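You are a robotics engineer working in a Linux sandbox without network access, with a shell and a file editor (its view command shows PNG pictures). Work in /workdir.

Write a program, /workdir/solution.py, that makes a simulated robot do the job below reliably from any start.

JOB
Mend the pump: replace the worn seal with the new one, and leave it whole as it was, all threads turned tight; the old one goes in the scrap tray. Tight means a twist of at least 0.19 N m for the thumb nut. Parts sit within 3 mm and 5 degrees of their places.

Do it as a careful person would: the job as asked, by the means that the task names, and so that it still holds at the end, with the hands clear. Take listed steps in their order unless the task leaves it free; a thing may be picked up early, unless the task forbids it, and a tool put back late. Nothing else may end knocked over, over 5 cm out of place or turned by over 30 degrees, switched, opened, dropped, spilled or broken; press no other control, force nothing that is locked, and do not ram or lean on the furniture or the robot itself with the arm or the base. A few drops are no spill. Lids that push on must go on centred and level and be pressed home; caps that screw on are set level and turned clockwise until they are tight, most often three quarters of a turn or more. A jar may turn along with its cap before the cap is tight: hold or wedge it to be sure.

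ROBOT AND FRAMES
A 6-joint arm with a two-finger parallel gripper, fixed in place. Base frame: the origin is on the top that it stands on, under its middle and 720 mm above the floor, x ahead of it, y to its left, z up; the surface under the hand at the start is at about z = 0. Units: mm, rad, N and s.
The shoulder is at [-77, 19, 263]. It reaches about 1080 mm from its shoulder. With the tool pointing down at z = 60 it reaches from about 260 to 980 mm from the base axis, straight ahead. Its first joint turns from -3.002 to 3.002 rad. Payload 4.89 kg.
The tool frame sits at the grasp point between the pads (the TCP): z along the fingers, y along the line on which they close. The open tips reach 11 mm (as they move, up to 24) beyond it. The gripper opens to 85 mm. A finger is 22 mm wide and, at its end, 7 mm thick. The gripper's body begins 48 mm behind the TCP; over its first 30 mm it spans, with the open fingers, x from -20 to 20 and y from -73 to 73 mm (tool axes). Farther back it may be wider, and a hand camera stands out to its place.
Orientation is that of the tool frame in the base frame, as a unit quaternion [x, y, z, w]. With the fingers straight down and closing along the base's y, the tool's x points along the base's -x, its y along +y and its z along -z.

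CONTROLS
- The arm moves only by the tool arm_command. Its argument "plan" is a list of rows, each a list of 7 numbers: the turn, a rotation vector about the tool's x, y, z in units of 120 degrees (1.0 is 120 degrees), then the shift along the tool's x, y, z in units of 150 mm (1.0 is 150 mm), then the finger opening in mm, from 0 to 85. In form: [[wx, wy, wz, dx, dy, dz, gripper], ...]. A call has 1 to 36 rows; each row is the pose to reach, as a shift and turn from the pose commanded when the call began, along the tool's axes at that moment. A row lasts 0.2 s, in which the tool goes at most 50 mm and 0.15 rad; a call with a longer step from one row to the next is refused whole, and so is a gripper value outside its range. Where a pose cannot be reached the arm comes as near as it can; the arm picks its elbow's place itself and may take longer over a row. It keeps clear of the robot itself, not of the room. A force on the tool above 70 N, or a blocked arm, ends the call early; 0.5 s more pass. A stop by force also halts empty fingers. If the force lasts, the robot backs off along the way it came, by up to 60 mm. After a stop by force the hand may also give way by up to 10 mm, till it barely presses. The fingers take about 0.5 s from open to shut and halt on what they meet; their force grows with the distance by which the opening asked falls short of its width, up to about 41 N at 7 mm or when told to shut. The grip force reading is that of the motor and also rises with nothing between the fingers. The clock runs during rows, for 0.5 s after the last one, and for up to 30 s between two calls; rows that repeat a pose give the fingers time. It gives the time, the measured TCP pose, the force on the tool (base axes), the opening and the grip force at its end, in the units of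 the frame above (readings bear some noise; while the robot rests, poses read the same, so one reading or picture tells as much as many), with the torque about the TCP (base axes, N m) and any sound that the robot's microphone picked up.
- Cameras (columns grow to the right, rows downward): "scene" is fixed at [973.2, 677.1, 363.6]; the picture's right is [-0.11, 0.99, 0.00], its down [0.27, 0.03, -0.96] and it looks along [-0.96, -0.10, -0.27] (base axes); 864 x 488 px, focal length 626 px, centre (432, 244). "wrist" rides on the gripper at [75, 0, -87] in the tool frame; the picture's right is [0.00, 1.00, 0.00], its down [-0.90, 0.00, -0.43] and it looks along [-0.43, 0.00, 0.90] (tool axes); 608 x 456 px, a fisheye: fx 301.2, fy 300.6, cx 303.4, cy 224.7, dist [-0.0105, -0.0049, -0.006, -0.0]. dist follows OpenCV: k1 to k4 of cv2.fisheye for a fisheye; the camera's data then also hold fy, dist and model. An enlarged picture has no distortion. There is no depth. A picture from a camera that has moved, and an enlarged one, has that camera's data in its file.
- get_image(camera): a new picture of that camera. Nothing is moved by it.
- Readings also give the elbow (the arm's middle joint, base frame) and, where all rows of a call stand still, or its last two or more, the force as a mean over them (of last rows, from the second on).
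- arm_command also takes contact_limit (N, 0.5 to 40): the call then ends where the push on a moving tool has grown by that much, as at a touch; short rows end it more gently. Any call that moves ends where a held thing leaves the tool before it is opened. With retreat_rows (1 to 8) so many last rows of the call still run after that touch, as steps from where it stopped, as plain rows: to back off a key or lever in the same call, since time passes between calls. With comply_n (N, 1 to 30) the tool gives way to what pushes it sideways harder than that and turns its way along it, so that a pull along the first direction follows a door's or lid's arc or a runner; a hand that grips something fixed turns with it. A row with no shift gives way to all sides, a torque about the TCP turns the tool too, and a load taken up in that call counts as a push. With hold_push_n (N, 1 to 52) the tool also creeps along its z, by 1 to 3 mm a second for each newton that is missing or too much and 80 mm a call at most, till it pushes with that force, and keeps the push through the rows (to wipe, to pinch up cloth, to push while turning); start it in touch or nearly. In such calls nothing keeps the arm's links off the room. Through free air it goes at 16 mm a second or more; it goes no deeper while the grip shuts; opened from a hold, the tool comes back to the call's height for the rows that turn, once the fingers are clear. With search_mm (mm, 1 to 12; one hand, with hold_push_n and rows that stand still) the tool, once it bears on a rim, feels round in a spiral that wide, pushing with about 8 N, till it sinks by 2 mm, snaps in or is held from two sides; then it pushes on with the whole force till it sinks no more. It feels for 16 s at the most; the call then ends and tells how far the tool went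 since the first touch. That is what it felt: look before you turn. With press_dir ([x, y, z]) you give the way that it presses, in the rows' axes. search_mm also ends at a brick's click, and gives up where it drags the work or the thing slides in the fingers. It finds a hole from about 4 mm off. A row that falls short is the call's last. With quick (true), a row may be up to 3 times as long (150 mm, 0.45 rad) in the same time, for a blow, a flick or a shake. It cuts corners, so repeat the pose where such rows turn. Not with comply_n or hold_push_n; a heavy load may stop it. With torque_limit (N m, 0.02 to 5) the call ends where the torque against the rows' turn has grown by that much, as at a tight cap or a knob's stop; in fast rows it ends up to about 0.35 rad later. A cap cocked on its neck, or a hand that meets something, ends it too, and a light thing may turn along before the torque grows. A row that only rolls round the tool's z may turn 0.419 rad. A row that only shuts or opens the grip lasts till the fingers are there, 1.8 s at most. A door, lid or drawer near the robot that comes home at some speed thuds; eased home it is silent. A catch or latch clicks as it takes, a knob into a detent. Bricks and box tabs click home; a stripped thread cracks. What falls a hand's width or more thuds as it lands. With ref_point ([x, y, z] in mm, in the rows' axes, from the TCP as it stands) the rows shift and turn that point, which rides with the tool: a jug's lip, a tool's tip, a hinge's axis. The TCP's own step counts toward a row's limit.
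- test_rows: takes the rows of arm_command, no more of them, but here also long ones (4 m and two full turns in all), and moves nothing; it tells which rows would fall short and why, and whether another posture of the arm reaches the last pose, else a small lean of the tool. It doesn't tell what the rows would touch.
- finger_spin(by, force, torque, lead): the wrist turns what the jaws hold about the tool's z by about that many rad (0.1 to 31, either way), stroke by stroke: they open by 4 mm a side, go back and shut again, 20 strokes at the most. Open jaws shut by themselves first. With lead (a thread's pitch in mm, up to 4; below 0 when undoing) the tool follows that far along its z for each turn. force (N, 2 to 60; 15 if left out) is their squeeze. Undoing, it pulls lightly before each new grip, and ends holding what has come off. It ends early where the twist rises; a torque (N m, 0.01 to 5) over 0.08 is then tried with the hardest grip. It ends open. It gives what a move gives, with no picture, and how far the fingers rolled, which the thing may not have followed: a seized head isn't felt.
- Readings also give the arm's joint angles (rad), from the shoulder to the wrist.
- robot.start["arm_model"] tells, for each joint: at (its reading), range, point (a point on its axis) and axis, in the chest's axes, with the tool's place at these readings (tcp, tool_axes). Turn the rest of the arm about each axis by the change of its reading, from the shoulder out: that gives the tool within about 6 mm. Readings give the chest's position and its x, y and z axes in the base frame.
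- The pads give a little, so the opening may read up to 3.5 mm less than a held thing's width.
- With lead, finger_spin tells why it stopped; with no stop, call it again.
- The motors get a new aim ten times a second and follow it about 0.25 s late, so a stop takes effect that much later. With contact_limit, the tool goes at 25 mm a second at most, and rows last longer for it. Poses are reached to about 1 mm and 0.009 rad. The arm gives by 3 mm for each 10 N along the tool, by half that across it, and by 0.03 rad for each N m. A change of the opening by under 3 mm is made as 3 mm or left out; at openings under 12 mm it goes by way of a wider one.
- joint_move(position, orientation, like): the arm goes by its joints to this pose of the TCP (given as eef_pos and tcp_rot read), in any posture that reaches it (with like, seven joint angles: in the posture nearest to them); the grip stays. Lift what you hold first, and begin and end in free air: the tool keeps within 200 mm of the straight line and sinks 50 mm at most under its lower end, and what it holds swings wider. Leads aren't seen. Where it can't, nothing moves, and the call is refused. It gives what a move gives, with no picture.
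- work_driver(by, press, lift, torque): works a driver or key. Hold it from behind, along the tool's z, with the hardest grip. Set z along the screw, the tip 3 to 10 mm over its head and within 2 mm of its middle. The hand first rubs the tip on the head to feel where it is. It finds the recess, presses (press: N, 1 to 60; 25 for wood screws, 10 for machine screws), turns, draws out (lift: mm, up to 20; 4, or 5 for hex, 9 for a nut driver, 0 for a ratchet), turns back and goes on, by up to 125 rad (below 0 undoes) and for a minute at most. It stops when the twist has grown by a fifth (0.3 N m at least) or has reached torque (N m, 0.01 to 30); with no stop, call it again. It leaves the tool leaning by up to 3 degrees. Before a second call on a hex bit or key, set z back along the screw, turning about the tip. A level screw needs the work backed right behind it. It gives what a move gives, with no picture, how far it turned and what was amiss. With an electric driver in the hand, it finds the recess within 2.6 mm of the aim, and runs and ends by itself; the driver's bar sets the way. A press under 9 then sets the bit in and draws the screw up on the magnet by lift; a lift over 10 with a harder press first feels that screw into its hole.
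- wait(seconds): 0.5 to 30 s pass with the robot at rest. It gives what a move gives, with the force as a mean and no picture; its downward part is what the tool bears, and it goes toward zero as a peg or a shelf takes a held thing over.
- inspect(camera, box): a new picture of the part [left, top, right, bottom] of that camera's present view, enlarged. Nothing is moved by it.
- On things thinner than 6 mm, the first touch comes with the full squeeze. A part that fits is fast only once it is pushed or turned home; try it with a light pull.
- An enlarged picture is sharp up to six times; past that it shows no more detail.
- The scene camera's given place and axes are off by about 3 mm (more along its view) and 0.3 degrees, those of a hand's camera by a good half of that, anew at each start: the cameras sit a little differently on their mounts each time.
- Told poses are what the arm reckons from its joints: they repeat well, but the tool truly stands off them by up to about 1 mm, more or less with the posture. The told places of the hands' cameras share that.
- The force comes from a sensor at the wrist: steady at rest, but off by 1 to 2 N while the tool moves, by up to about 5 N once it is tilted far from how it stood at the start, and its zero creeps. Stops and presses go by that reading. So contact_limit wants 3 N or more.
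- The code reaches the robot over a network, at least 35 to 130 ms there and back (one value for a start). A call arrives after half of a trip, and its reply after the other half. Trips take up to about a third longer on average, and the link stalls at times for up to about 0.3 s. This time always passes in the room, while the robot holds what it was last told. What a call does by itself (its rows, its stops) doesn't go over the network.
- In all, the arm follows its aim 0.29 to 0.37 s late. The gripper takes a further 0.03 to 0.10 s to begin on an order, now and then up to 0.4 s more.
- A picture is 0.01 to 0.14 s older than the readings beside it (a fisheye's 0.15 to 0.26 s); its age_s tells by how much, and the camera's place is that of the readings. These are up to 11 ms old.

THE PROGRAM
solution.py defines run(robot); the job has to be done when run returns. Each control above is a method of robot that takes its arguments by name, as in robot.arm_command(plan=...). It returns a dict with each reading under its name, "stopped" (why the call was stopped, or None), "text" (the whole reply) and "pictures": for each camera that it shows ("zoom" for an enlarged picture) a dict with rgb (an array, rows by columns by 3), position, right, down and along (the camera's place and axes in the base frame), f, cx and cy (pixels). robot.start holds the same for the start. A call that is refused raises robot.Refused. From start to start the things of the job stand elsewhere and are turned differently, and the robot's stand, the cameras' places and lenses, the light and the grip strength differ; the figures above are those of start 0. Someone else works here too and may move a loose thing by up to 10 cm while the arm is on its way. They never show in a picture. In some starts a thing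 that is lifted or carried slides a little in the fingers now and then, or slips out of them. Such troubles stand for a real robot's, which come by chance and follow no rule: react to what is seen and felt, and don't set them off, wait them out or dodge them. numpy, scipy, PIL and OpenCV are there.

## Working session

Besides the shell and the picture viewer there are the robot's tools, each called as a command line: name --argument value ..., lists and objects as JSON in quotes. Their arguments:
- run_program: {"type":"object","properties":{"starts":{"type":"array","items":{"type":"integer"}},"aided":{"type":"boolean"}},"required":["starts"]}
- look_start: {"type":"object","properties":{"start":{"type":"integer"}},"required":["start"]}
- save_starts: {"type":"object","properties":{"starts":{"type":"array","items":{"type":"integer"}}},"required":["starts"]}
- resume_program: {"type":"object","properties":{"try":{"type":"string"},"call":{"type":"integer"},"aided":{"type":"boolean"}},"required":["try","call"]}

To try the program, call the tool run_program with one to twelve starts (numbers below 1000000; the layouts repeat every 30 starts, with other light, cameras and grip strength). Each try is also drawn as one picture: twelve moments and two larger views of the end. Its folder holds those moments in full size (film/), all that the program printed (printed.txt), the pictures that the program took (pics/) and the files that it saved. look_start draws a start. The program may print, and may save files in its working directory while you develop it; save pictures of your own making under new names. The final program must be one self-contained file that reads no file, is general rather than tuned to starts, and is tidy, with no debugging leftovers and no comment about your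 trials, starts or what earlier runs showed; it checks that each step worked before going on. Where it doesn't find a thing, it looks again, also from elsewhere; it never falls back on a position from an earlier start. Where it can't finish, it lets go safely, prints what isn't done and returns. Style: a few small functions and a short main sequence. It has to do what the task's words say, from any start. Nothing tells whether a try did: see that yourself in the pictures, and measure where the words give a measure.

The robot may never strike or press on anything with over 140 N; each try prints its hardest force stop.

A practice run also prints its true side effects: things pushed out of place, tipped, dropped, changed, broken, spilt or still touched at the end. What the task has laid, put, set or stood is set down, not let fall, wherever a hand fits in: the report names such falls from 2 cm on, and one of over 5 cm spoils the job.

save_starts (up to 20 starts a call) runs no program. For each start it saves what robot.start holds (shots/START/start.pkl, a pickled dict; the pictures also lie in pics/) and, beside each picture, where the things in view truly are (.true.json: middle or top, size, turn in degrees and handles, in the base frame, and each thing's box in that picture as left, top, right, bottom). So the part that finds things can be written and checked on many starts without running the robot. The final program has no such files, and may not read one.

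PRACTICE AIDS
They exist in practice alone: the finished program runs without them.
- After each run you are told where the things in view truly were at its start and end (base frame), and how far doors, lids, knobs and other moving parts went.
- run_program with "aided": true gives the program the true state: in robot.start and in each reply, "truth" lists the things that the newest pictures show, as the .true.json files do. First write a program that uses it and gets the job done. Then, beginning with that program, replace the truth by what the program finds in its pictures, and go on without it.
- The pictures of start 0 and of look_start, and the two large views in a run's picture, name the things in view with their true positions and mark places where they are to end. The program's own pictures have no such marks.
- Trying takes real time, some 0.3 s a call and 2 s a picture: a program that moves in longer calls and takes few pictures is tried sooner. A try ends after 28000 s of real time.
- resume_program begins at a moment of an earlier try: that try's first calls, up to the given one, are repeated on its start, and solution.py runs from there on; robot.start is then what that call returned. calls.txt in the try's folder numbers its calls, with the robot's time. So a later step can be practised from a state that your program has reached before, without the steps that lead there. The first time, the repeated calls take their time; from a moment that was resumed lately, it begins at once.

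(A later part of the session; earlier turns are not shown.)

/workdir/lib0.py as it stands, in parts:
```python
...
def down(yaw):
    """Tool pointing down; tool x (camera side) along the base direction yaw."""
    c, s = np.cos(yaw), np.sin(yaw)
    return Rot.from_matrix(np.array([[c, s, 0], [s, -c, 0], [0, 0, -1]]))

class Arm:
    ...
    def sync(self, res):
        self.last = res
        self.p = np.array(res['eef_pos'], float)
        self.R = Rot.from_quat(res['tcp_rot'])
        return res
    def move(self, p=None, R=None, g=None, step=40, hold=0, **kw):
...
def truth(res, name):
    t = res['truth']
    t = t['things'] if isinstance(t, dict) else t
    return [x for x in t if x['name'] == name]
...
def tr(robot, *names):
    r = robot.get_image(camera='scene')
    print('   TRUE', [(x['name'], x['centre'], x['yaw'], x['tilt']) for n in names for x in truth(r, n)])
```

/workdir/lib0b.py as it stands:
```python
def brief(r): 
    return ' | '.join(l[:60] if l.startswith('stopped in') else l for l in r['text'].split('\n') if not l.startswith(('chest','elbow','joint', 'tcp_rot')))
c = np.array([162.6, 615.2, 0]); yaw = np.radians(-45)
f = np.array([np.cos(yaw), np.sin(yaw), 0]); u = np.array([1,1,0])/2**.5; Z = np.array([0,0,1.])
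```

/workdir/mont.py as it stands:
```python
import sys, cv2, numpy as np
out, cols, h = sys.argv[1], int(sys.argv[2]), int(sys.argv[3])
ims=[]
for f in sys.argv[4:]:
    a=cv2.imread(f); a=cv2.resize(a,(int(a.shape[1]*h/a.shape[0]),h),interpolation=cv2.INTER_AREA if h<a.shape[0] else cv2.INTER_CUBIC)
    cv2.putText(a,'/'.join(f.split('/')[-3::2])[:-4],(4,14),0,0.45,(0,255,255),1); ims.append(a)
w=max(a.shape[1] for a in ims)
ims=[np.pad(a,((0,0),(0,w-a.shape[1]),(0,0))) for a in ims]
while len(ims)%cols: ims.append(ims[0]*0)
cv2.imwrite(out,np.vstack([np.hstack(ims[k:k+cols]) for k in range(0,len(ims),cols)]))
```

```bash
cd /workdir; d=$(ls -d runs/* | tail -1); cat $d/printed.txt | cut -c1-400; tail -1 $d/calls.txt; python3 mont.py v/a.png 3 400 $d/pics/*zoom*.png
```

```text
clock: 490.3 | eef_pos: [163.2, 615.4, 76.2] | ft_force: [0.0, -0.2, -0.5] | mean force: [-0.14, -0.2, -0.39] | ft_torque: [0.0, -0.01, 0.01] | gripper_width: 22.1 | grip_force: 41.1
clock: 491.3 | eef_pos: [163.3, 615.5, 78.1] | ft_force: [0.5, 0.1, -0.9] | ft_torque: [-0.04, 0.07, 0.01] | gripper_width: 22.1 | grip_force: 41.3
clock: 492.5 | eef_pos: [163.3, 615.5, 81.3] | ft_force: [-0.1, -0.5, -1.4] | ft_torque: [0.05, -0.01, 0.0] | gripper_width: 22.1 | grip_force: 40.6
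clock: 493.7 | eef_pos: [163.1, 615.3, 85.0] | ft_force: [-0.2, 0.3, -0.9] | ft_torque: [-0.06, -0.03, 0.01] | gripper_width: 22.1 | grip_force: 40.8
clock: 495.1 | eef_pos: [163.1, 615.3, 89.8] | ft_force: [0.1, -0.1, -0.9] | ft_torque: [0.01, 0.01, -0.01] | gripper_width: 22.1 | grip_force: 40.7
clock: 496.8 | eef_pos: [163.2, 615.2, 100.2] | ft_force: [-0.2, 0.1, -1.1] | ft_torque: [-0.03, -0.05, -0.01] | gripper_width: 22.1 | grip_force: 40.8
clock: 505.2 | eef_pos: [332.6, 757.8, 30.3] | ft_force: [0.3, -0.2, 0.5] | ft_torque: [0.04, 0.02, 0.01] | gripper_width: 22.1 | grip_force: 41.0 | stopped in row 10: the force on the tool changed by as much 
clock: 511.6 | eef_pos: [202.9, 594.8, 36.3] | ft_force: [0.5, 0.2, 0.1] | ft_torque: [-0.03, 0.06, 0.0] | gripper_width: 39.5 | grip_force: 0.1
clock: 513.6 | eef_pos: [203.1, 594.9, 36.2] | ft_force: [0.1, -0.1, 0.1] | mean force: [0.31, -0.06, 0.15] | ft_torque: [0.01, 0.0, -0.01] | gripper_width: 22.1 | grip_force: 40.6
   TRUE [('new seal', [162.0, 615.0, 109.0], 44.0, 0), ('worn seal', [333.0, 757.0, 10.0], 135.0, 0)]
clock: 523.1 | eef_pos: [162.9, 615.2, 76.4] | ft_force: [0.1, -0.2, 0.8] | ft_torque: [0.04, -0.02, 0.0] | gripper_width: 22.1 | grip_force: 40.8 | stopped in row 15: the force on the tool changed by as much 
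   TRUE [('new seal', [163.0, 615.0, 56.0], 44.0, 0)]
clock: 531.1 | eef_pos: [162.2, 615.5, 74.4] | ft_force: [0.9, -0.2, 0.2] | mean force: [1.04, -1.49, 8.24] | ft_torque: [0.09, 0.02, 0.02] | gripper_width: 22.1 | grip_force: 41.1 | the tool went since the first touch: [-0.8, 0.2, -1.7] | stopped in row 4: it sank and bears again, or is held from t
   TRUE [('new seal', [162.0, 615.0, 56.0], 43.0, 0)]
   TRUE [('new seal', [162.0, 615.0, 56.0], 43.0, 0)]
106 534.3 s get_image
```

View /workdir/v/a.png

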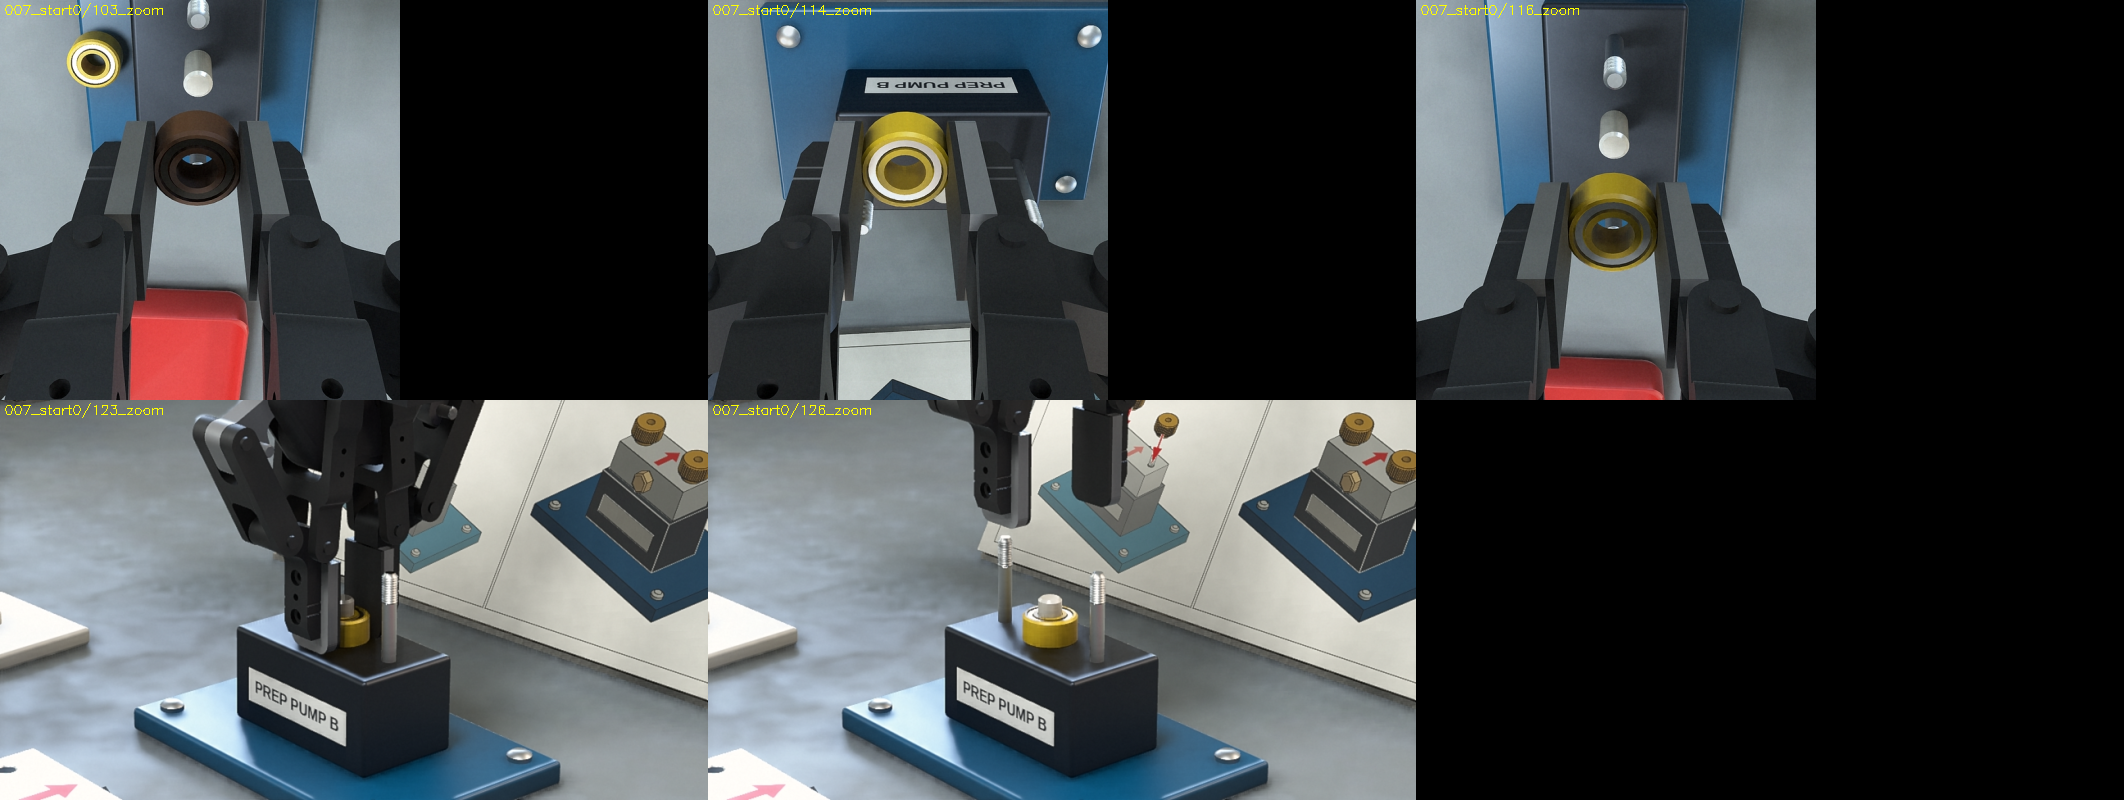

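```bash
cd /workdir; cat lib0.py lib0b.py > solution.py; cat >> solution.py <<'EOF'
def run(robot):
    a = Arm(robot)
    q = np.array([261.6, 516.5, 0])
    a.move(q + 125*Z, down(yaw), 85); a.move(q + 22*Z)
    r = a.move(g=0, hold=4); print(brief(r))
    a.move(q + 125*Z); a.move(c + 125*Z)
    robot.inspect(camera='wrist', box=[174, 160, 434, 390])
    a.move(c + 112*Z)
    r = a.move(c + 66*Z, step=2, contact_limit=5); print(brief(r))
    tr(robot, 'pump head')
    a.move(g=85, hold=2); a.move(c + 130*Z)
    tr(robot, 'pump head')
    q = np.array([197.3, 466.8, 0])
    a.move(q + 130*Z, g=42); a.move(q + 27*Z)
    r = a.move(g=0, hold=4); print(brief(r))
    a.move(q + 135*Z); n = c - 28*u
    a.move(n + 135*Z)
    robot.inspect(camera='wrist', box=[204, 170, 404, 340])
    a.move(n + 118*Z)
    r = a.move(n + 95*Z, step=1, contact_limit=4); print(brief(r))
    tr(robot, 'thumb nut')
    for k in range(6):
        r = a.sync(robot.finger_spin(by=31, lead=1.0, torque=0.3)); print(brief(r))
        tr(robot, 'thumb nut')
        if r['stopped']: break
    robot.inspect(camera='scene', box=[385, 230, 530, 345])
EOF
```

```text
(no output)
```

resume_program --try "007_start0" --call 106 --aided true

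```text
start 0: the program ran to its end; ended at 719 s after 28 calls; force stops 0; side effects: none; picture: runs/008_start0/film.png
truly, at the start (base frame, mm): new seal middle [203.0, 595.0, 16.0], turned 133.0 degrees; pump head middle [163.0, 615.0, 62.0], turned 45.0 degrees; thumb nut middle [143.0, 595.0, 82.0], turned 45.0 degrees; thumb nut middle [182.0, 635.0, 82.0], turned 45.0 degrees; scrap top [332.0, 757.0, 4.0], turned 42.0 degrees; seal rest middle [50.0, 445.0, 7.0], turned 49.0 degrees; vacuum gauge middle [-122.0, 274.0, 27.0], turned 45.0 degrees; bleed screw middle [-179.0, 330.0, 23.0], turned 45.0 degrees; green cartridge middle [-178.0, 242.0, 46.0], turned 45.0 degrees; yellow cartridge middle [-211.0, 274.0, 46.0], turned 45.0 degrees; blue cartridge middle [-146.0, 209.0, 46.0], turned 45.0 degrees; red cartridge middle [-243.0, 307.0, 46.0], turned 45.0 degrees; fittings holder middle [-194.0, 258.0, 8.0], turned 45.0 degrees; leaflet middle [-13.0, 782.0, 133.0], turned 49.0 degrees; red stopcock middle [-215.0, 201.0, 23.0], turned 45.0 degrees; blue stopcock middle [-248.0, 234.0, 23.0], turned 45.0 degrees
truly, at the end (base frame, mm): pump head middle [162.0, 616.0, 62.0], turned 45.0 degrees; thumb nut middle [143.0, 595.0, 82.0], turned -148.0 degrees; thumb nut middle [312.0, 579.0, 8.0], turned 45.0 degrees; worn seal middle [333.0, 757.0, 10.0], turned 135.0 degrees; scrap top [332.0, 757.0, 4.0], turned 42.0 degrees; seal rest middle [50.0, 445.0, 7.0], turned 49.0 degrees; leaflet middle [-13.0, 782.0, 133.0], turned 49.0 degrees; scrap tray middle [332.0, 757.0, 11.0], turned 42.0 degrees; vacuum gauge middle [-122.0, 274.0, 27.0], turned 45.0 degrees; bleed screw middle [-179.0, 330.0, 23.0], turned 45.0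 degrees
clock: 540.9 | eef_pos: [262.1, 516.2, 21.5] | ft_force: [-0.9, -1.8, 3.2] | mean force: [-0.31, -0.74, 0.59] | ft_torque: [-0.11, 0.07, -0.02] | gripper_width: 75.9 | grip_force: 41.0
clock: 550.1 | eef_pos: [163.0, 615.1, 71.3] | ft_force: [-0.2, -0.9, -2.9] | ft_torque: [0.1, -0.05, 0.02] | gripper_width: 75.9 | grip_force: 40.7 | stopped in row 23: the force on the tool changed by as much 
   TRUE [('pump head', [162.0, 616.0, 62.0], 45.0, 0)]
   TRUE [('pump head', [162.0, 616.0, 62.0], 45.0, 0)]
clock: 558.0 | eef_pos: [197.8, 466.8, 26.9] | ft_force: [-0.3, -0.7, 0.2] | mean force: [-0.38, -0.67, 0.21] | ft_torque: [0.06, -0.04, 0.01] | gripper_width: 24.7 | grip_force: 40.9
clock: 565.4 | eef_pos: [143.2, 595.5, 107.1] | ft_force: [1.1, 0.0, -0.2] | ft_torque: [-0.02, 0.08, 0.01] | gripper_width: 24.7 | grip_force: 40.4 | stopped in row 14: the force on the tool changed by as much 
   TRUE [('thumb nut', [143.0, 595.0, 88.0], -134.0, 0), ('thumb nut', [312.0, 579.0, 8.0], 45.0, 0)]
clock: 631.4 | eef_pos: [142.8, 595.2, 103.5] | ft_force: [0.0, -0.6, 0.4] | mean force: [-0.02, -0.62, 0.43] | ft_torque: [0.07, 0.0, 0.0] | gripper_width: 37.7 | grip_force: 0.0 | fingers rolled: 19.548 | strokes: 7
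   TRUE [('thumb nut', [143.0, 595.0, 84.0], -174.0, 0), ('thumb nut', [312.0, 579.0, 8.0], 45.0, 0)]
clock: 694.4 | eef_pos: [143.1, 595.6, 100.0] | ft_force: [0.0, -1.0, -0.2] | mean force: [0.16, -0.97, -0.31] | ft_torque: [0.11, -0.02, -0.01] | gripper_width: 37.7 | grip_force: 0.1 | fingers rolled: 15.708 | strokes: 6
   TRUE [('thumb nut', [143.0, 595.0, 82.0], 6.0, 0), ('thumb nut', [312.0, 579.0, 8.0], 45.0, 0)]
clock: 719.1 | eef_pos: [143.0, 595.5, 98.6] | ft_force: [0.0, -0.7, -0.3] | mean force: [-0.07, -0.63, -0.4] | ft_torque: [0.1, -0.01, 0.01] | gripper_width: 37.2 | grip_force: 0.0 | fingers rolled: 2.199 | strokes: 3 | stopped: the twist at the wrist rose to the torque asked for
   TRUE [('thumb nut', [143.0, 595.0, 82.0], -148.0, 0), ('thumb nut', [312.0, 579.0, 8.0], 45.0, 0)]
```

```bash
cd /workdir; d=$(ls -d runs/* | tail -1); tail -22 $d/calls.txt | tr '\n' ';'; python3 mont.py v/a.png 3 400 $d/pics/*zoom*.png
```

```text
113 544.9 s arm_command;114 550.1 s arm_command;115 550.2 s get_image;116 551.7 s arm_command;117 552.9 s arm_command;118 553.0 s get_image;119 554.6 s arm_command;120 556.0 s arm_command;121 558.0 s arm_command;122 559.4 s arm_command;123 560.9 s arm_command;124 561.0 s inspect;125 562.0 s arm_command;126 565.4 s arm_command;127 565.5 s get_image;128 631.4 s finger_spin;129 631.5 s get_image;130 694.4 s finger_spin;131 694.5 s get_image;132 719.1 s finger_spin;133 719.2 s get_image;134 719.3 s inspect;
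```

View /workdir/v/a.png

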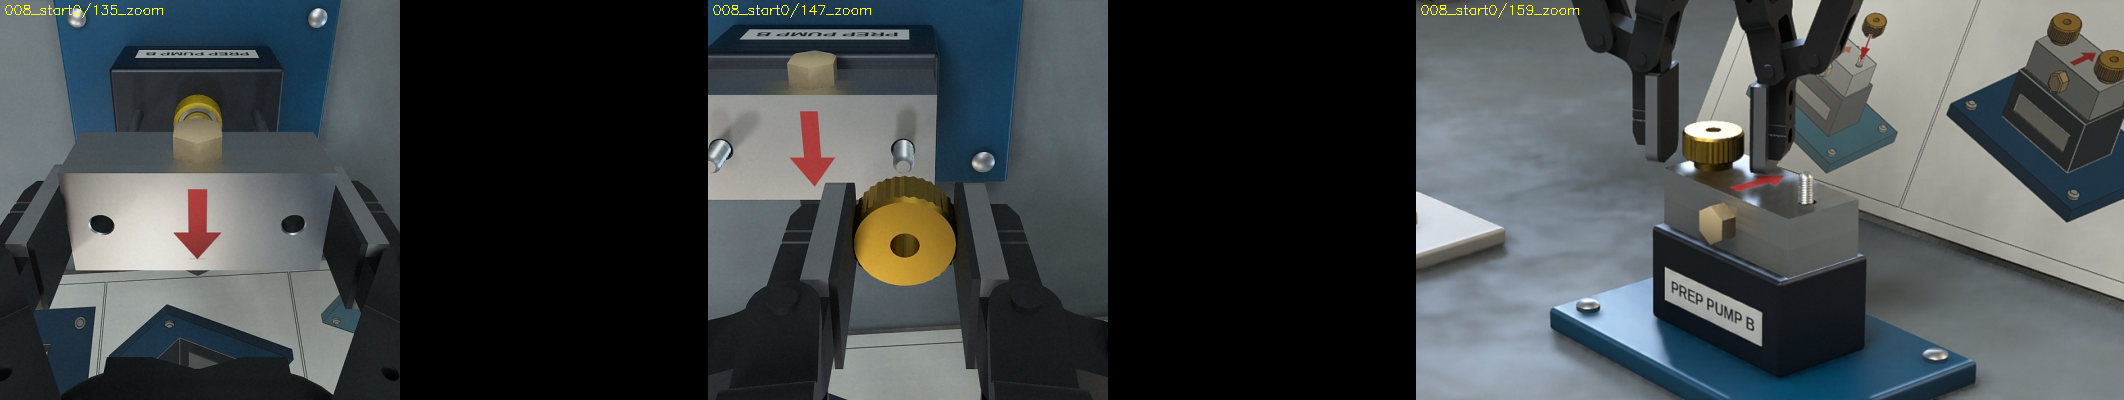

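```bash
cd /workdir; cat lib0.py lib0b.py > solution.py; cat >> solution.py <<'EOF'
ROLL = "joints allow a turn about the tool's z of"
def roll(a, ang, dz=0, g=None, step=0.4, **kw):
    n = int(np.ceil(abs(ang)/step))
    g = a.g if g is None else g
    rows = [[0,0,ang*k/n/np.radians(120),0,0,dz*k/n/150,g] for k in range(1,n+1)]
    r = a.r.arm_command(plan=rows, **kw); a.g = g
    if r['stopped']: a.sync(r)
    else: a.R = a.R*Rot.from_rotvec([0,0,ang]); a.p = a.p - dz*Z; a.last = r
    return r
def run(robot):
    a = Arm(robot)
    n = c - 28*u
    a.move(n + 101.5*Z, down(yaw+1), 36, hold=1)
    r = a.move(g=0, hold=3); print(brief(r))
    for k in range(14):
        r = roll(a, 0.03); 
        r = robot.get_image(camera='scene') if k%4==3 else r
        print(k, r.get('ft_torque'), [x['yaw'] for x in truth(r,'thumb nut')], r.get('sound'))
    a.move(g=36, hold=1); a.move(g=0, hold=3)
    for k in range(8):
        r = roll(a, -0.03); print(k, r.get('ft_torque'), [x['yaw'] for x in truth(r,'thumb nut')])
    a.move(g=36, hold=1); a.move(n + 130*Z)
    q = np.array([311.5, 579.3, 0])
    a.move(q + 130*Z, down(yaw), g=42); a.move(q + 27*Z)
    r = a.move(g=0, hold=4)
    a.move(q + 135*Z); n = c + 28*u
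    a.move(n + 135*Z)
    roll(a, a.last[ROLL][1] + 0.1)
    a.move(n + 118*Z)
    r = a.move(n + 95*Z, step=1, contact_limit=4); print(brief(r))
    for k in range(9):
        r = roll(a, 5.4, 5.4/6.283, torque_limit=0.1); print(brief(r)); tr(robot, 'thumb nut')
        a.move(g=34, hold=1)
        if r['stopped']: break
        roll(a, -5.4)
        r = a.move(g=22.5, hold=1); print('  ', brief(r))
EOF
```

```text
(no output)
```

resume_program --try "008_start0" --call 134 --aided true

```text
start 0: the program ran to its end; ended at 771 s after 42 calls; force stops 3, the hardest at 107 N; side effects: none; picture: runs/009_start0/film.png
truly, at the start (base frame, mm): new seal middle [203.0, 595.0, 16.0], turned 133.0 degrees; pump head middle [163.0, 615.0, 62.0], turned 45.0 degrees; thumb nut middle [143.0, 595.0, 82.0], turned 45.0 degrees; thumb nut middle [182.0, 635.0, 82.0], turned 45.0 degrees; scrap top [332.0, 757.0, 4.0], turned 42.0 degrees; seal rest middle [50.0, 445.0, 7.0], turned 49.0 degrees; vacuum gauge middle [-122.0, 274.0, 27.0], turned 45.0 degrees; bleed screw middle [-179.0, 330.0, 23.0], turned 45.0 degrees; green cartridge middle [-178.0, 242.0, 46.0], turned 45.0 degrees; yellow cartridge middle [-211.0, 274.0, 46.0], turned 45.0 degrees; blue cartridge middle [-146.0, 209.0, 46.0], turned 45.0 degrees; red cartridge middle [-243.0, 307.0, 46.0], turned 45.0 degrees; fittings holder middle [-194.0, 258.0, 8.0], turned 45.0 degrees; leaflet middle [-13.0, 782.0, 133.0], turned 49.0 degrees; red stopcock middle [-215.0, 201.0, 23.0], turned 45.0 degrees; blue stopcock middle [-248.0, 234.0, 23.0], turned 45.0 degrees
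truly, at the end (base frame, mm): pump head middle [163.0, 615.0, 62.0], turned 44.0 degrees; thumb nut middle [143.0, 595.0, 82.0], turned -144.0 degrees; thumb nut middle [312.0, 579.0, 8.0], turned 45.0 degrees; worn seal middle [333.0, 757.0, 10.0], turned 135.0 degrees; scrap top [332.0, 757.0, 4.0], turned 42.0 degrees; scrap tray middle [332.0, 757.0, 11.0], turned 42.0 degrees; leaflet middle [-13.0, 782.0, 133.0], turned 49.0 degrees; seal rest middle [50.0, 445.0, 7.0], turned 49.0 degrees
clock: 724.5 | eef_pos: [143.2, 595.9, 101.2] | ft_force: [-2.7, 0.6, -1.2] | mean force: [-1.93, 0.1, -0.4] | ft_torque: [0.2, 0.03, 0.22] | gripper_width: 24.4 | grip_force: 40.8
0 [0.19, 0.2, 0.1] [-148.0, 45.0] None
1 [0.0, 0.04, 0.18] [-148.0, 45.0] None
2 [-0.01, 0.02, 0.15] [-148.0, 45.0] None
3 None [-148.0, 45.0] None
4 [0.06, -0.03, 0.15] [-148.0, 45.0] None
5 [0.25, -0.03, 0.26] [-148.0, 45.0] None
6 [0.19, 0.1, 0.19] [-148.0, 45.0] None
7 None [-148.0, 45.0] None
8 [0.18, 0.22, 0.29] [-148.0, 45.0] None
9 [0.11, 0.17, 0.08] [-148.0, 45.0] None
10 [0.23, 0.26, 0.08] [-148.0, 45.0] None
11 None [-148.0, 45.0] None
12 [0.36, 0.41, 0.16] [-148.0, 45.0] None
13 [0.37, 0.41, 0.1] [-148.0, 45.0] None
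0 [0.25, 0.59, -0.11] [-148.0, 45.0]
1 [0.32, 0.53, -0.16] [-148.0, 45.0]
2 [0.16, 0.38, -0.25] [-148.0, 45.0]
3 [0.15, 0.48, -0.29] [-148.0, 45.0]
4 [0.3, 0.41, -0.4] [-147.0, 45.0]
5 [0.08, 0.41, -0.42] [-147.0, 45.0]
6 [0.15, 0.49, -0.39] [-146.0, 45.0]
7 [0.16, 0.5, -0.36] [-145.0, 45.0]
clock: 768.7 | eef_pos: [183.6, 635.1, 102.3] | ft_force: [3.0, -0.2, -1.4] | ft_torque: [0.03, -0.34, -0.02] | gripper_width: 5.7 | grip_force: 41.0 | stops so far: 3, the hardest at 107 N | stopped in row 11: the force on the tool changed by as much 
clock: 769.6 | eef_pos: [183.6, 635.3, 102.3] | ft_force: [0.9, -0.2, -0.8] | ft_torque: [-0.14, -0.02, -0.16] | gripper_width: 5.7 | grip_force: 40.7 | stops so far: 3, the hardest at 107 N | stopped in row 2: the torque grew by the amount asked; the c
   TRUE [('thumb nut', [143.0, 595.0, 82.0], -144.0, 0), ('thumb nut', [312.0, 579.0, 8.0], 45.0, 0)]
```

```bash
cd /workdir; d=$(ls -d runs/* | tail -1); head -30 $d/printed.txt | cut -c1-250
```

```text
clock: 724.5 | eef_pos: [143.2, 595.9, 101.2] | ft_force: [-2.7, 0.6, -1.2] | mean force: [-1.93, 0.1, -0.4] | ft_torque: [0.2, 0.03, 0.22] | gripper_width: 24.4 | grip_force: 40.8
0 [0.19, 0.2, 0.1] [-148.0, 45.0] None
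1 [0.0, 0.04, 0.18] [-148.0, 45.0] None
2 [-0.01, 0.02, 0.15] [-148.0, 45.0] None
3 None [-148.0, 45.0] None
4 [0.06, -0.03, 0.15] [-148.0, 45.0] None
5 [0.25, -0.03, 0.26] [-148.0, 45.0] None
6 [0.19, 0.1, 0.19] [-148.0, 45.0] None
7 None [-148.0, 45.0] None
8 [0.18, 0.22, 0.29] [-148.0, 45.0] None
9 [0.11, 0.17, 0.08] [-148.0, 45.0] None
10 [0.23, 0.26, 0.08] [-148.0, 45.0] None
11 None [-148.0, 45.0] None
12 [0.36, 0.41, 0.16] [-148.0, 45.0] None
13 [0.37, 0.41, 0.1] [-148.0, 45.0] None
0 [0.25, 0.59, -0.11] [-148.0, 45.0]
1 [0.32, 0.53, -0.16] [-148.0, 45.0]
2 [0.16, 0.38, -0.25] [-148.0, 45.0]
3 [0.15, 0.48, -0.29] [-148.0, 45.0]
4 [0.3, 0.41, -0.4] [-147.0, 45.0]
5 [0.08, 0.41, -0.42] [-147.0, 45.0]
6 [0.15, 0.49, -0.39] [-146.0, 45.0]
7 [0.16, 0.5, -0.36] [-145.0, 45.0]
clock: 768.7 | eef_pos: [183.6, 635.1, 102.3] | ft_force: [3.0, -0.2, -1.4] | ft_torque: [0.03, -0.34, -0.02] | gripper_width: 5.7 | grip_force: 41.0 | stops so far: 3, the hardest at 107 N | stopped in row 11: the force on the tool changed by as muc
clock: 769.6 | eef_pos: [183.6, 635.3, 102.3] | ft_force: [0.9, -0.2, -0.8] | ft_torque: [-0.14, -0.02, -0.16] | gripper_width: 5.7 | grip_force: 40.7 | stops so far: 3, the hardest at 107 N | stopped in row 2: the torque grew by the amount asked; th
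   TRUE [('thumb nut', [143.0, 595.0, 82.0], -144.0, 0), ('thumb nut', [312.0, 579.0, 8.0], 45.0, 0)]
```

```bash
cd /workdir; d=$(ls -d runs/* | tail -1); tail -16 $d/calls.txt; ls $d/film
```

```text
161 749.0 s arm_command
162 750.0 s arm_command
163 751.2 s arm_command
164 753.4 s arm_command
165 754.4 s arm_command
166 755.5 s arm_command
167 756.9 s arm_command
168 758.7 s arm_command
169 759.9 s arm_command
170 761.0 s arm_command
171 765.0 s arm_command
172 766.0 s arm_command
173 768.7 s arm_command
174 769.6 s arm_command
175 769.7 s get_image
176 771.1 s arm_command
00_534s.png
01_565s.png
02_565s.png
03_631s.png
04_694s.png
05_729s.png
06_729s.png
07_733s.png
08_737s.png
09_770s.png
10_770s.png
11_771s.png
```

View /workdir/runs/009_start0/film.png

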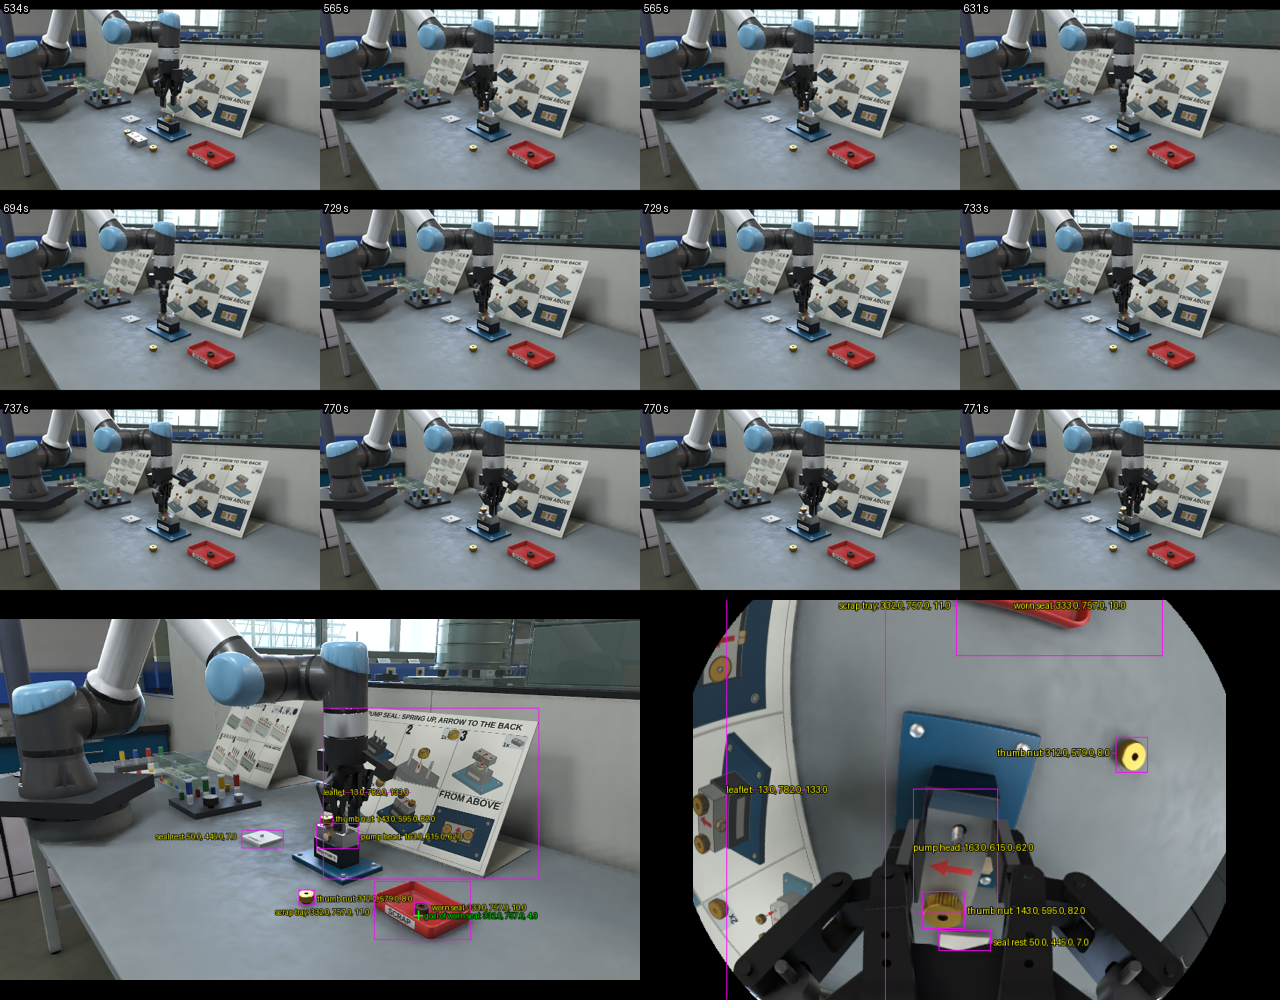

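```bash
cd /workdir; d=$(ls -d runs/* | tail -1); tail -43 $d/calls.txt | head -30 | tr '\n' ';'; cat lib0.py lib0b.py > solution.py; cat >> solution.py <<'EOF'
def run(robot):
    a = Arm(robot); a.g = 0
    print(robot.start['text'])
    n = c - 28*u
    print(brief(a.move(g=36, hold=1)))
    robot.inspect(camera='scene', box=[385, 230, 530, 345])
    print(brief(a.move(n + 130*Z)))
    robot.inspect(camera='scene', box=[385, 230, 530, 345])
    q = np.array([311.5, 579.3, 0])
    print(brief(a.move(q + 130*Z, down(yaw), g=42)))
    robot.inspect(camera='scene', box=[385, 230, 530, 345])
EOF
```

```text
134 719.3 s inspect;135 722.7 s arm_command;136 724.5 s arm_command;137 725.4 s arm_command;138 726.4 s arm_command;139 727.4 s arm_command;140 728.5 s arm_command;141 728.6 s get_image;142 729.6 s arm_command;143 730.5 s arm_command;144 731.5 s arm_command;145 732.5 s arm_command;146 732.6 s get_image;147 733.6 s arm_command;148 734.6 s arm_command;149 735.5 s arm_command;150 736.5 s arm_command;151 736.6 s get_image;152 737.6 s arm_command;153 738.6 s arm_command;154 741.2 s arm_command;155 743.0 s arm_command;156 744.0 s arm_command;157 745.1 s arm_command;158 746.1 s arm_command;159 747.0 s arm_command;160 748.0 s arm_command;161 749.0 s arm_command;162 750.0 s arm_command;163 751.2 s arm_command;
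```

resume_program --try "009_start0" --call 163 --aided true

```text
start 0: the program ran to its end; ended at 756 s after 6 calls; force stops 0; side effects: none; picture: runs/010_start0/film.png
truly, at the start (base frame, mm): new seal middle [203.0, 595.0, 16.0], turned 133.0 degrees; pump head middle [163.0, 615.0, 62.0], turned 45.0 degrees; thumb nut middle [143.0, 595.0, 82.0], turned 45.0 degrees; thumb nut middle [182.0, 635.0, 82.0], turned 45.0 degrees; scrap top [332.0, 757.0, 4.0], turned 42.0 degrees; seal rest middle [50.0, 445.0, 7.0], turned 49.0 degrees; vacuum gauge middle [-122.0, 274.0, 27.0], turned 45.0 degrees; bleed screw middle [-179.0, 330.0, 23.0], turned 45.0 degrees; green cartridge middle [-178.0, 242.0, 46.0], turned 45.0 degrees; yellow cartridge middle [-211.0, 274.0, 46.0], turned 45.0 degrees; blue cartridge middle [-146.0, 209.0, 46.0], turned 45.0 degrees; red cartridge middle [-243.0, 307.0, 46.0], turned 45.0 degrees; fittings holder middle [-194.0, 258.0, 8.0], turned 45.0 degrees; leaflet middle [-13.0, 782.0, 133.0], turned 49.0 degrees; red stopcock middle [-215.0, 201.0, 23.0], turned 45.0 degrees; blue stopcock middle [-248.0, 234.0, 23.0], turned 45.0 degrees
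truly, at the end (base frame, mm): pump head middle [162.0, 616.0, 62.0], turned 45.0 degrees; thumb nut middle [143.0, 595.0, 82.0], turned -145.0 degrees; thumb nut middle [312.0, 579.0, 8.0], turned 45.0 degrees; worn seal middle [333.0, 757.0, 10.0], turned 135.0 degrees; scrap top [332.0, 757.0, 4.0], turned 42.0 degrees; seal rest middle [50.0, 445.0, 7.0], turned 49.0 degrees; scrap tray middle [332.0, 757.0, 11.0], turned 42.0 degrees; leaflet middle [-13.0, 782.0, 133.0], turned 49.0 degrees; vacuum gauge middle [-122.0, 274.0, 27.0], turned 45.0 degrees
clock: 751.2
eef_pos: [144.5, 595.0, 99.9]
tcp_rot: [0.741, 0.67, -0.02, -0.038]
ft_force: [-45.3, 23.1, -0.8]
ft_torque: [0.16, 0.5, -0.36]
gripper_width: 25.2
grip_force: 40.7
joint angles: [1.169, 0.532, 0.0, 1.862, 2.389, 1.484, 2.84]
elbow: [138.1, 201.1, 629.0]
joints allow a turn about the tool's z of: [0.175, -5.76]
chest position: [-0.2, -0.2, 262.8]
chest axes: [[1.0, 0.0, 0.0], [0.0, 1.0, -0.0001], [0.0, 0.0001, 1.0]]
clock: 753.4 | eef_pos: [144.2, 595.0, 99.9] | ft_force: [-0.1, -0.4, -1.1] | mean force: [-0.22, -0.34, -1.17] | ft_torque: [0.03, -0.02, -0.01] | gripper_width: 35.6 | grip_force: 0.0
clock: 754.5 | eef_pos: [157.0, 589.7, 130.5] | ft_force: [0.0, -0.6, -1.0] | ft_torque: [0.08, 0.0, -0.03] | gripper_width: 35.6 | grip_force: 0.0
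clock: 756.0 | eef_pos: [178.3, 587.3, 130.7] | ft_force: [-0.8, -0.4, -0.7] | ft_torque: [0.03, -0.12, -0.01] | gripper_width: 41.6 | grip_force: 0.0 | out of reach, approached as far as the arm can: row 3 (row 3: joint 6 at its end (1 is at the shoulder); short by 9.0 mm and 0.122 rad)
```

```bash
cd /workdir; cat > lib1.py <<'EOF'
import numpy as np, cv2
from scipy.spatial.transform import Rotation as Rot
Z = np.array([0, 0, 1.])
ROLL = "joints allow a turn about the tool's z of"
def down(yaw):
    c, s = np.cos(yaw), np.sin(yaw)
    return Rot.from_matrix(np.array([[c, s, 0], [s, -c, 0], [0, 0, -1]]))
def wrap(a): return (a + np.pi) % (2*np.pi) - np.pi
class Arm:
    def __init__(self, robot):
        self.r = robot
        self.g = min(85, robot.start['gripper_width'])
        self.sync(robot.start)
    def sync(self, res):
        self.last = res
        self.p = np.array(res['eef_pos'], float)
        self.R = Rot.from_quat(res['tcp_rot'])
        x = self.R.apply([1, 0, 0]); self.yaw = np.arctan2(x[1], x[0])
        self.q = res['joint angles']
        return res
    def send(self, rows, **kw):
        return self.sync(self.r.arm_command(plan=[[*map(float, np.r_[np.array(w)/np.radians(120), np.array(d)/150]), float(g)] for w, d, g in rows], **kw))
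    def move(self, p=None, yaw=None, g=None, step=40, hold=0, **kw):
        p = self.p if p is None else np.array(p, float)
        g = self.g = self.g if g is None else g
        dq1 = wrap(np.arctan2(p[1], p[0]) - np.arctan2(self.p[1], self.p[0]))
        if yaw is None: turn = 0
        else:
            turn = wrap(self.q[6] + dq1 - (yaw - self.yaw)) - (self.q[6] + dq1)
        lean = (self.R.inv() * down(self.yaw)).as_rotvec()
        d = self.R.inv().apply(p - self.p)
        n = int(max(1, np.ceil(np.linalg.norm(d) / step), np.ceil(abs(turn) / 0.14)))
        if n + hold > 36:
            self.move((self.p + p) / 2, self.yaw - turn/2, g, step)
            return self.move(p, yaw, g, step, hold, **kw)
        rows = [((Rot.from_rotvec(lean*k/n) * Rot.from_rotvec([0, 0, turn*k/n])).as_rotvec() if abs(turn) < 3 else np.array([0,0,turn*k/n]), d*k/n, g) for k in range(1, n+1)]
        return self.send(rows + rows[-1:]*hold, **kw)
    def grip(self, g):
        self.g = g
        return self.send([((0,0,0),(0,0,0),g)])
    def roll(self, ang, dz=0, step=0.4, **kw):
        n = int(np.ceil(abs(ang)/step))
        return self.send([((0,0,ang*k/n),(0,0,dz*k/n),self.g) for k in range(1,n+1)], **kw)
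def truth(res, name):
    return [x for x in res['truth'] if x['name'] == name]
def brief(r): 
    return ' | '.join(l[:60] if l.startswith('stopped in') else l for l in r['text'].split('\n') if not l.startswith(('chest','elbow','joint', 'mean'))).replace('gripper_','').replace('ft_','').replace('eef_','')
def tr(r, *names):
    return [(x['centre'], x['yaw'], x['tilt']) for n in names for x in truth(r, n)]
c = np.array([162.6, 615.2, 0]); yaw = np.radians(-45)
f = np.array([np.cos(yaw), np.sin(yaw), 0]); u = np.array([1,1,0])/2**.5
EOF
cat lib1.py > solution.py; cat >> solution.py <<'EOF'
def run(robot):
    a = Arm(robot)
    n = c - 28*u
    a.move(n + 101.5*Z, yaw, 36); a.move(n + 101.5*Z, yaw, 36)
    r = a.grip(0); print(brief(r), a.q)
    for k in range(10):
        r = a.roll(0.03); print(k, r['ft_torque'][2], r['ft_force'], round(np.degrees(a.yaw),1), tr(r,'thumb nut')[0][1], r.get('sound'))
    a.grip(36); a.grip(0)
    for k in range(10):
        r = a.roll(-0.03); print(k, r['ft_torque'][2], r['ft_force'], round(np.degrees(a.yaw),1), tr(r,'thumb nut')[0][1], r.get('sound'))
    a.grip(36); a.move(n + 130*Z)
    q = np.array([311.5, 579.3, 0])
    a.move(q + 130*Z, yaw, g=42); a.move(q + 27*Z)
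    r = a.grip(0)
    a.move(q + 135*Z); n = c + 28*u
    a.move(n + 135*Z)
    a.roll(-2.8 - a.q[6])
    a.move(n + 118*Z); a.move(n + 118*Z)
    r = a.move(n + 95*Z, step=1, contact_limit=4); print(brief(r))
    for k in range(9):
        r = a.roll(2.8 - a.q[6], 5.6/6.283, torque_limit=0.1); print(brief(r), tr(r, 'thumb nut')[1])
        if r['stopped']: break
        a.grip(34)
        a.roll(-2.8 - a.q[6])
        r = a.grip(0); print('  ', r['ft_force'], r['clock'])
    for k in range(12):
        r = a.roll(0.04 if a.q[6] < 2.8 else -0.001); print(k, r['ft_torque'][2], r['ft_force'], round(np.degrees(a.yaw),1), tr(r,'thumb nut')[1][1], r.get('sound'))
EOF
```

```text
(no output)
```

resume_program --try "008_start0" --call 134 --aided true

```text
start 0: the program ran to its end; ended at 842 s after 73 calls; force stops 0; side effects: pp nut1 is still touched; picture: runs/011_start0/film.png
truly, at the start (base frame, mm): new seal middle [203.0, 595.0, 16.0], turned 133.0 degrees; pump head middle [163.0, 615.0, 62.0], turned 45.0 degrees; thumb nut middle [143.0, 595.0, 82.0], turned 45.0 degrees; thumb nut middle [182.0, 635.0, 82.0], turned 45.0 degrees; scrap top [332.0, 757.0, 4.0], turned 42.0 degrees; seal rest middle [50.0, 445.0, 7.0], turned 49.0 degrees; vacuum gauge middle [-122.0, 274.0, 27.0], turned 45.0 degrees; bleed screw middle [-179.0, 330.0, 23.0], turned 45.0 degrees; green cartridge middle [-178.0, 242.0, 46.0], turned 45.0 degrees; yellow cartridge middle [-211.0, 274.0, 46.0], turned 45.0 degrees; blue cartridge middle [-146.0, 209.0, 46.0], turned 45.0 degrees; red cartridge middle [-243.0, 307.0, 46.0], turned 45.0 degrees; fittings holder middle [-194.0, 258.0, 8.0], turned 45.0 degrees; leaflet middle [-13.0, 782.0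, 133.0], turned 49.0 degrees; red stopcock middle [-215.0, 201.0, 23.0], turned 45.0 degrees; blue stopcock middle [-248.0, 234.0, 23.0], turned 45.0 degrees
truly, at the end (base frame, mm): pump head middle [162.0, 616.0, 62.0], turned 45.0 degrees; thumb nut middle [143.0, 595.0, 82.0], turned -149.0 degrees; thumb nut middle [182.0, 635.0, 82.0], turned 128.0 degrees; worn seal middle [333.0, 757.0, 10.0], turned 135.0 degrees; scrap top [332.0, 757.0, 4.0], turned 42.0 degrees; scrap tray middle [332.0, 757.0, 11.0], turned 42.0 degrees; leaflet middle [-13.0, 782.0, 133.0], turned 49.0 degrees; seal rest middle [50.0, 445.0, 7.0], turned 49.0 degrees
7 -0.12 [0.1, -0.2, -0.7] -48.8 -149.0 None
8 -0.18 [-0.4, -0.3, 0.0] -47.0 -149.0 None
9 -0.22 [0.1, -0.7, -0.4] -45.8 -149.0 None
clock: 764.8 | pos: [182.4, 635.0, 107.1] | tcp_rot: [0.915, 0.403, 0.0, 0.0] | force: [0.1, -1.1, 0.2] | torque: [0.08, -0.06, 0.0] | width: 24.7 | grip_force: 41.5 | stopped in row 14: the force on the tool changed by as much 
clock: 769.2 | pos: [182.5, 635.0, 106.1] | tcp_rot: [0.724, 0.69, 0.0, 0.0] | force: [-0.7, -0.4, 0.0] | torque: [0.0, -0.07, 0.01] | width: 24.7 | grip_force: 40.8 ([182.0, 635.0, 87.0], 177.0, 0)
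   [0.2, -1.1, -0.1] 775.1
clock: 780.1 | pos: [182.6, 635.2, 105.3] | tcp_rot: [0.726, 0.688, 0.001, -0.001] | force: [-0.2, -0.7, 0.0] | torque: [0.04, -0.05, 0.03] | width: 24.4 | grip_force: 40.4 ([182.0, 635.0, 86.0], -143.0, 0)
   [0.9, -1.8, 0.7] 786.1
clock: 789.9 | pos: [182.5, 635.3, 104.3] | tcp_rot: [0.728, 0.686, 0.001, -0.001] | force: [0.3, -0.3, -0.3] | torque: [0.0, -0.04, 0.02] | width: 24.4 | grip_force: 40.5 ([182.0, 635.0, 85.0], -104.0, 0)
   [2.3, -2.5, 0.3] 796.0
clock: 799.6 | pos: [182.6, 635.4, 103.5] | tcp_rot: [0.724, 0.69, 0.0, 0.0] | force: [0.1, -0.5, -0.4] | torque: [0.05, -0.08, 0.0] | width: 24.7 | grip_force: 41.3 ([182.0, 635.0, 84.0], -64.0, 0)
   [2.3, -3.0, 0.0] 805.7
clock: 810.0 | pos: [182.7, 635.6, 102.6] | tcp_rot: [0.728, 0.685, 0.0, 0.0] | force: [0.1, -0.8, -0.8] | torque: [0.09, -0.1, 0.03] | width: 24.7 | grip_force: 40.7 ([182.0, 635.0, 83.0], -24.0, 0)
   [1.5, -1.0, 0.0] 816.4
clock: 820.6 | pos: [182.5, 635.3, 101.9] | tcp_rot: [0.728, 0.685, 0.001, 0.0] | force: [0.4, -0.7, -0.3] | torque: [0.1, 0.01, 0.02] | width: 24.4 | grip_force: 41.2 ([182.0, 635.0, 82.0], 14.0, 0)
   [1.0, -2.6, 0.2] 826.8
clock: 830.0 | pos: [182.4, 635.3, 101.0] | tcp_rot: [0.121, 0.993, 0.001, 0.001] | force: [-0.2, -0.2, -0.2] | torque: [0.37, -0.08, -0.09] | width: 24.7 | grip_force: 40.7 | stopped in row 13: the torque grew by the amount asked; the  ([182.0, 635.0, 82.0], 141.0, 0)
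0 0.1 [0.7, 0.3, -0.2] 165.9 140.0 None
1 0.11 [0.1, -0.7, -0.6] 163.6 138.0 None
2 0.19 [0.6, -0.2, -0.1] 161.1 136.0 None
3 0.21 [-0.1, 0.0, -0.4] 159.2 135.0 None
4 0.13 [-0.1, -1.0, 0.6] 156.8 135.0 None
5 0.11 [0.0, -1.1, 0.0] 154.3 135.0 None
6 0.17 [-0.1, -0.3, -0.5] 152.0 135.0 None
7 0.24 [0.2, -0.9, 0.6] 149.7 134.0 None
8 0.27 [-0.1, -0.7, 0.2] 147.6 132.0 None
9 0.28 [0.1, -0.3, -0.7] 145.4 131.0 None
10 0.3 [0.1, 0.2, -0.4] 143.4 129.0 None
11 0.37 [-0.4, -1.3, 0.5] 141.0 128.0 None
```

```bash
cd /workdir; d=$(ls -d runs/* | tail -1); head -28 $d/printed.txt | cut -c1-250
```

```text
clock: 726.0 | pos: [143.0, 595.7, 101.7] | tcp_rot: [0.924, -0.383, -0.001, 0.0] | force: [1.0, 0.6, -0.1] | torque: [-0.09, 0.17, 0.03] | width: 24.4 | grip_force: 40.2 [1.208, 0.536, 0.0, 1.848, 2.382, 1.569, -1.147]
0 0.43 [0.5, -0.2, 0.2] -46.1 -148.0 None
1 0.5 [0.3, -0.6, -0.3] -47.9 -148.0 None
2 0.37 [0.2, 2.5, -0.9] -49.3 -149.0 None
3 0.43 [0.8, -0.6, -0.1] -51.2 -149.0 None
4 0.42 [0.5, -0.2, -0.3] -53.2 -149.0 None
5 0.4 [0.1, -1.3, -0.4] -54.7 -150.0 None
6 0.37 [0.1, -0.6, -1.0] -56.5 -150.0 None
7 0.34 [0.1, -1.2, -0.1] -58.4 -150.0 None
8 0.31 [0.4, -0.4, 0.3] -60.0 -150.0 None
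9 0.29 [0.3, -0.7, 0.2] -61.6 -151.0 None
0 -0.32 [0.1, -0.4, -0.9] -61.3 -150.0 None
1 -0.31 [-0.5, -0.1, -0.6] -59.5 -150.0 None
2 -0.28 [-0.1, -0.5, -0.3] -57.7 -150.0 None
3 -0.25 [0.2, 0.2, 0.2] -56.1 -150.0 None
4 -0.23 [0.8, 0.3, -0.5] -54.3 -149.0 None
5 -0.19 [-0.6, -0.5, -0.9] -52.5 -149.0 None
6 -0.15 [-0.1, -0.8, -1.0] -50.6 -149.0 None
7 -0.12 [0.1, -0.2, -0.7] -48.8 -149.0 None
8 -0.18 [-0.4, -0.3, 0.0] -47.0 -149.0 None
9 -0.22 [0.1, -0.7, -0.4] -45.8 -149.0 None
clock: 764.8 | pos: [182.4, 635.0, 107.1] | tcp_rot: [0.915, 0.403, 0.0, 0.0] | force: [0.1, -1.1, 0.2] | torque: [0.08, -0.06, 0.0] | width: 24.7 | grip_force: 41.5 | stopped in row 14: the force on the tool changed by as much 
clock: 769.2 | pos: [182.5, 635.0, 106.1] | tcp_rot: [0.724, 0.69, 0.0, 0.0] | force: [-0.7, -0.4, 0.0] | torque: [0.0, -0.07, 0.01] | width: 24.7 | grip_force: 40.8 ([182.0, 635.0, 87.0], 177.0, 0)
   [0.2, -1.1, -0.1] 775.1
clock: 780.1 | pos: [182.6, 635.2, 105.3] | tcp_rot: [0.726, 0.688, 0.001, -0.001] | force: [-0.2, -0.7, 0.0] | torque: [0.04, -0.05, 0.03] | width: 24.4 | grip_force: 40.4 ([182.0, 635.0, 86.0], -143.0, 0)
   [0.9, -1.8, 0.7] 786.1
clock: 789.9 | pos: [182.5, 635.3, 104.3] | tcp_rot: [0.728, 0.686, 0.001, -0.001] | force: [0.3, -0.3, -0.3] | torque: [0.0, -0.04, 0.02] | width: 24.4 | grip_force: 40.5 ([182.0, 635.0, 85.0], -104.0, 0)
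   [2.3, -2.5, 0.3] 796.0
```

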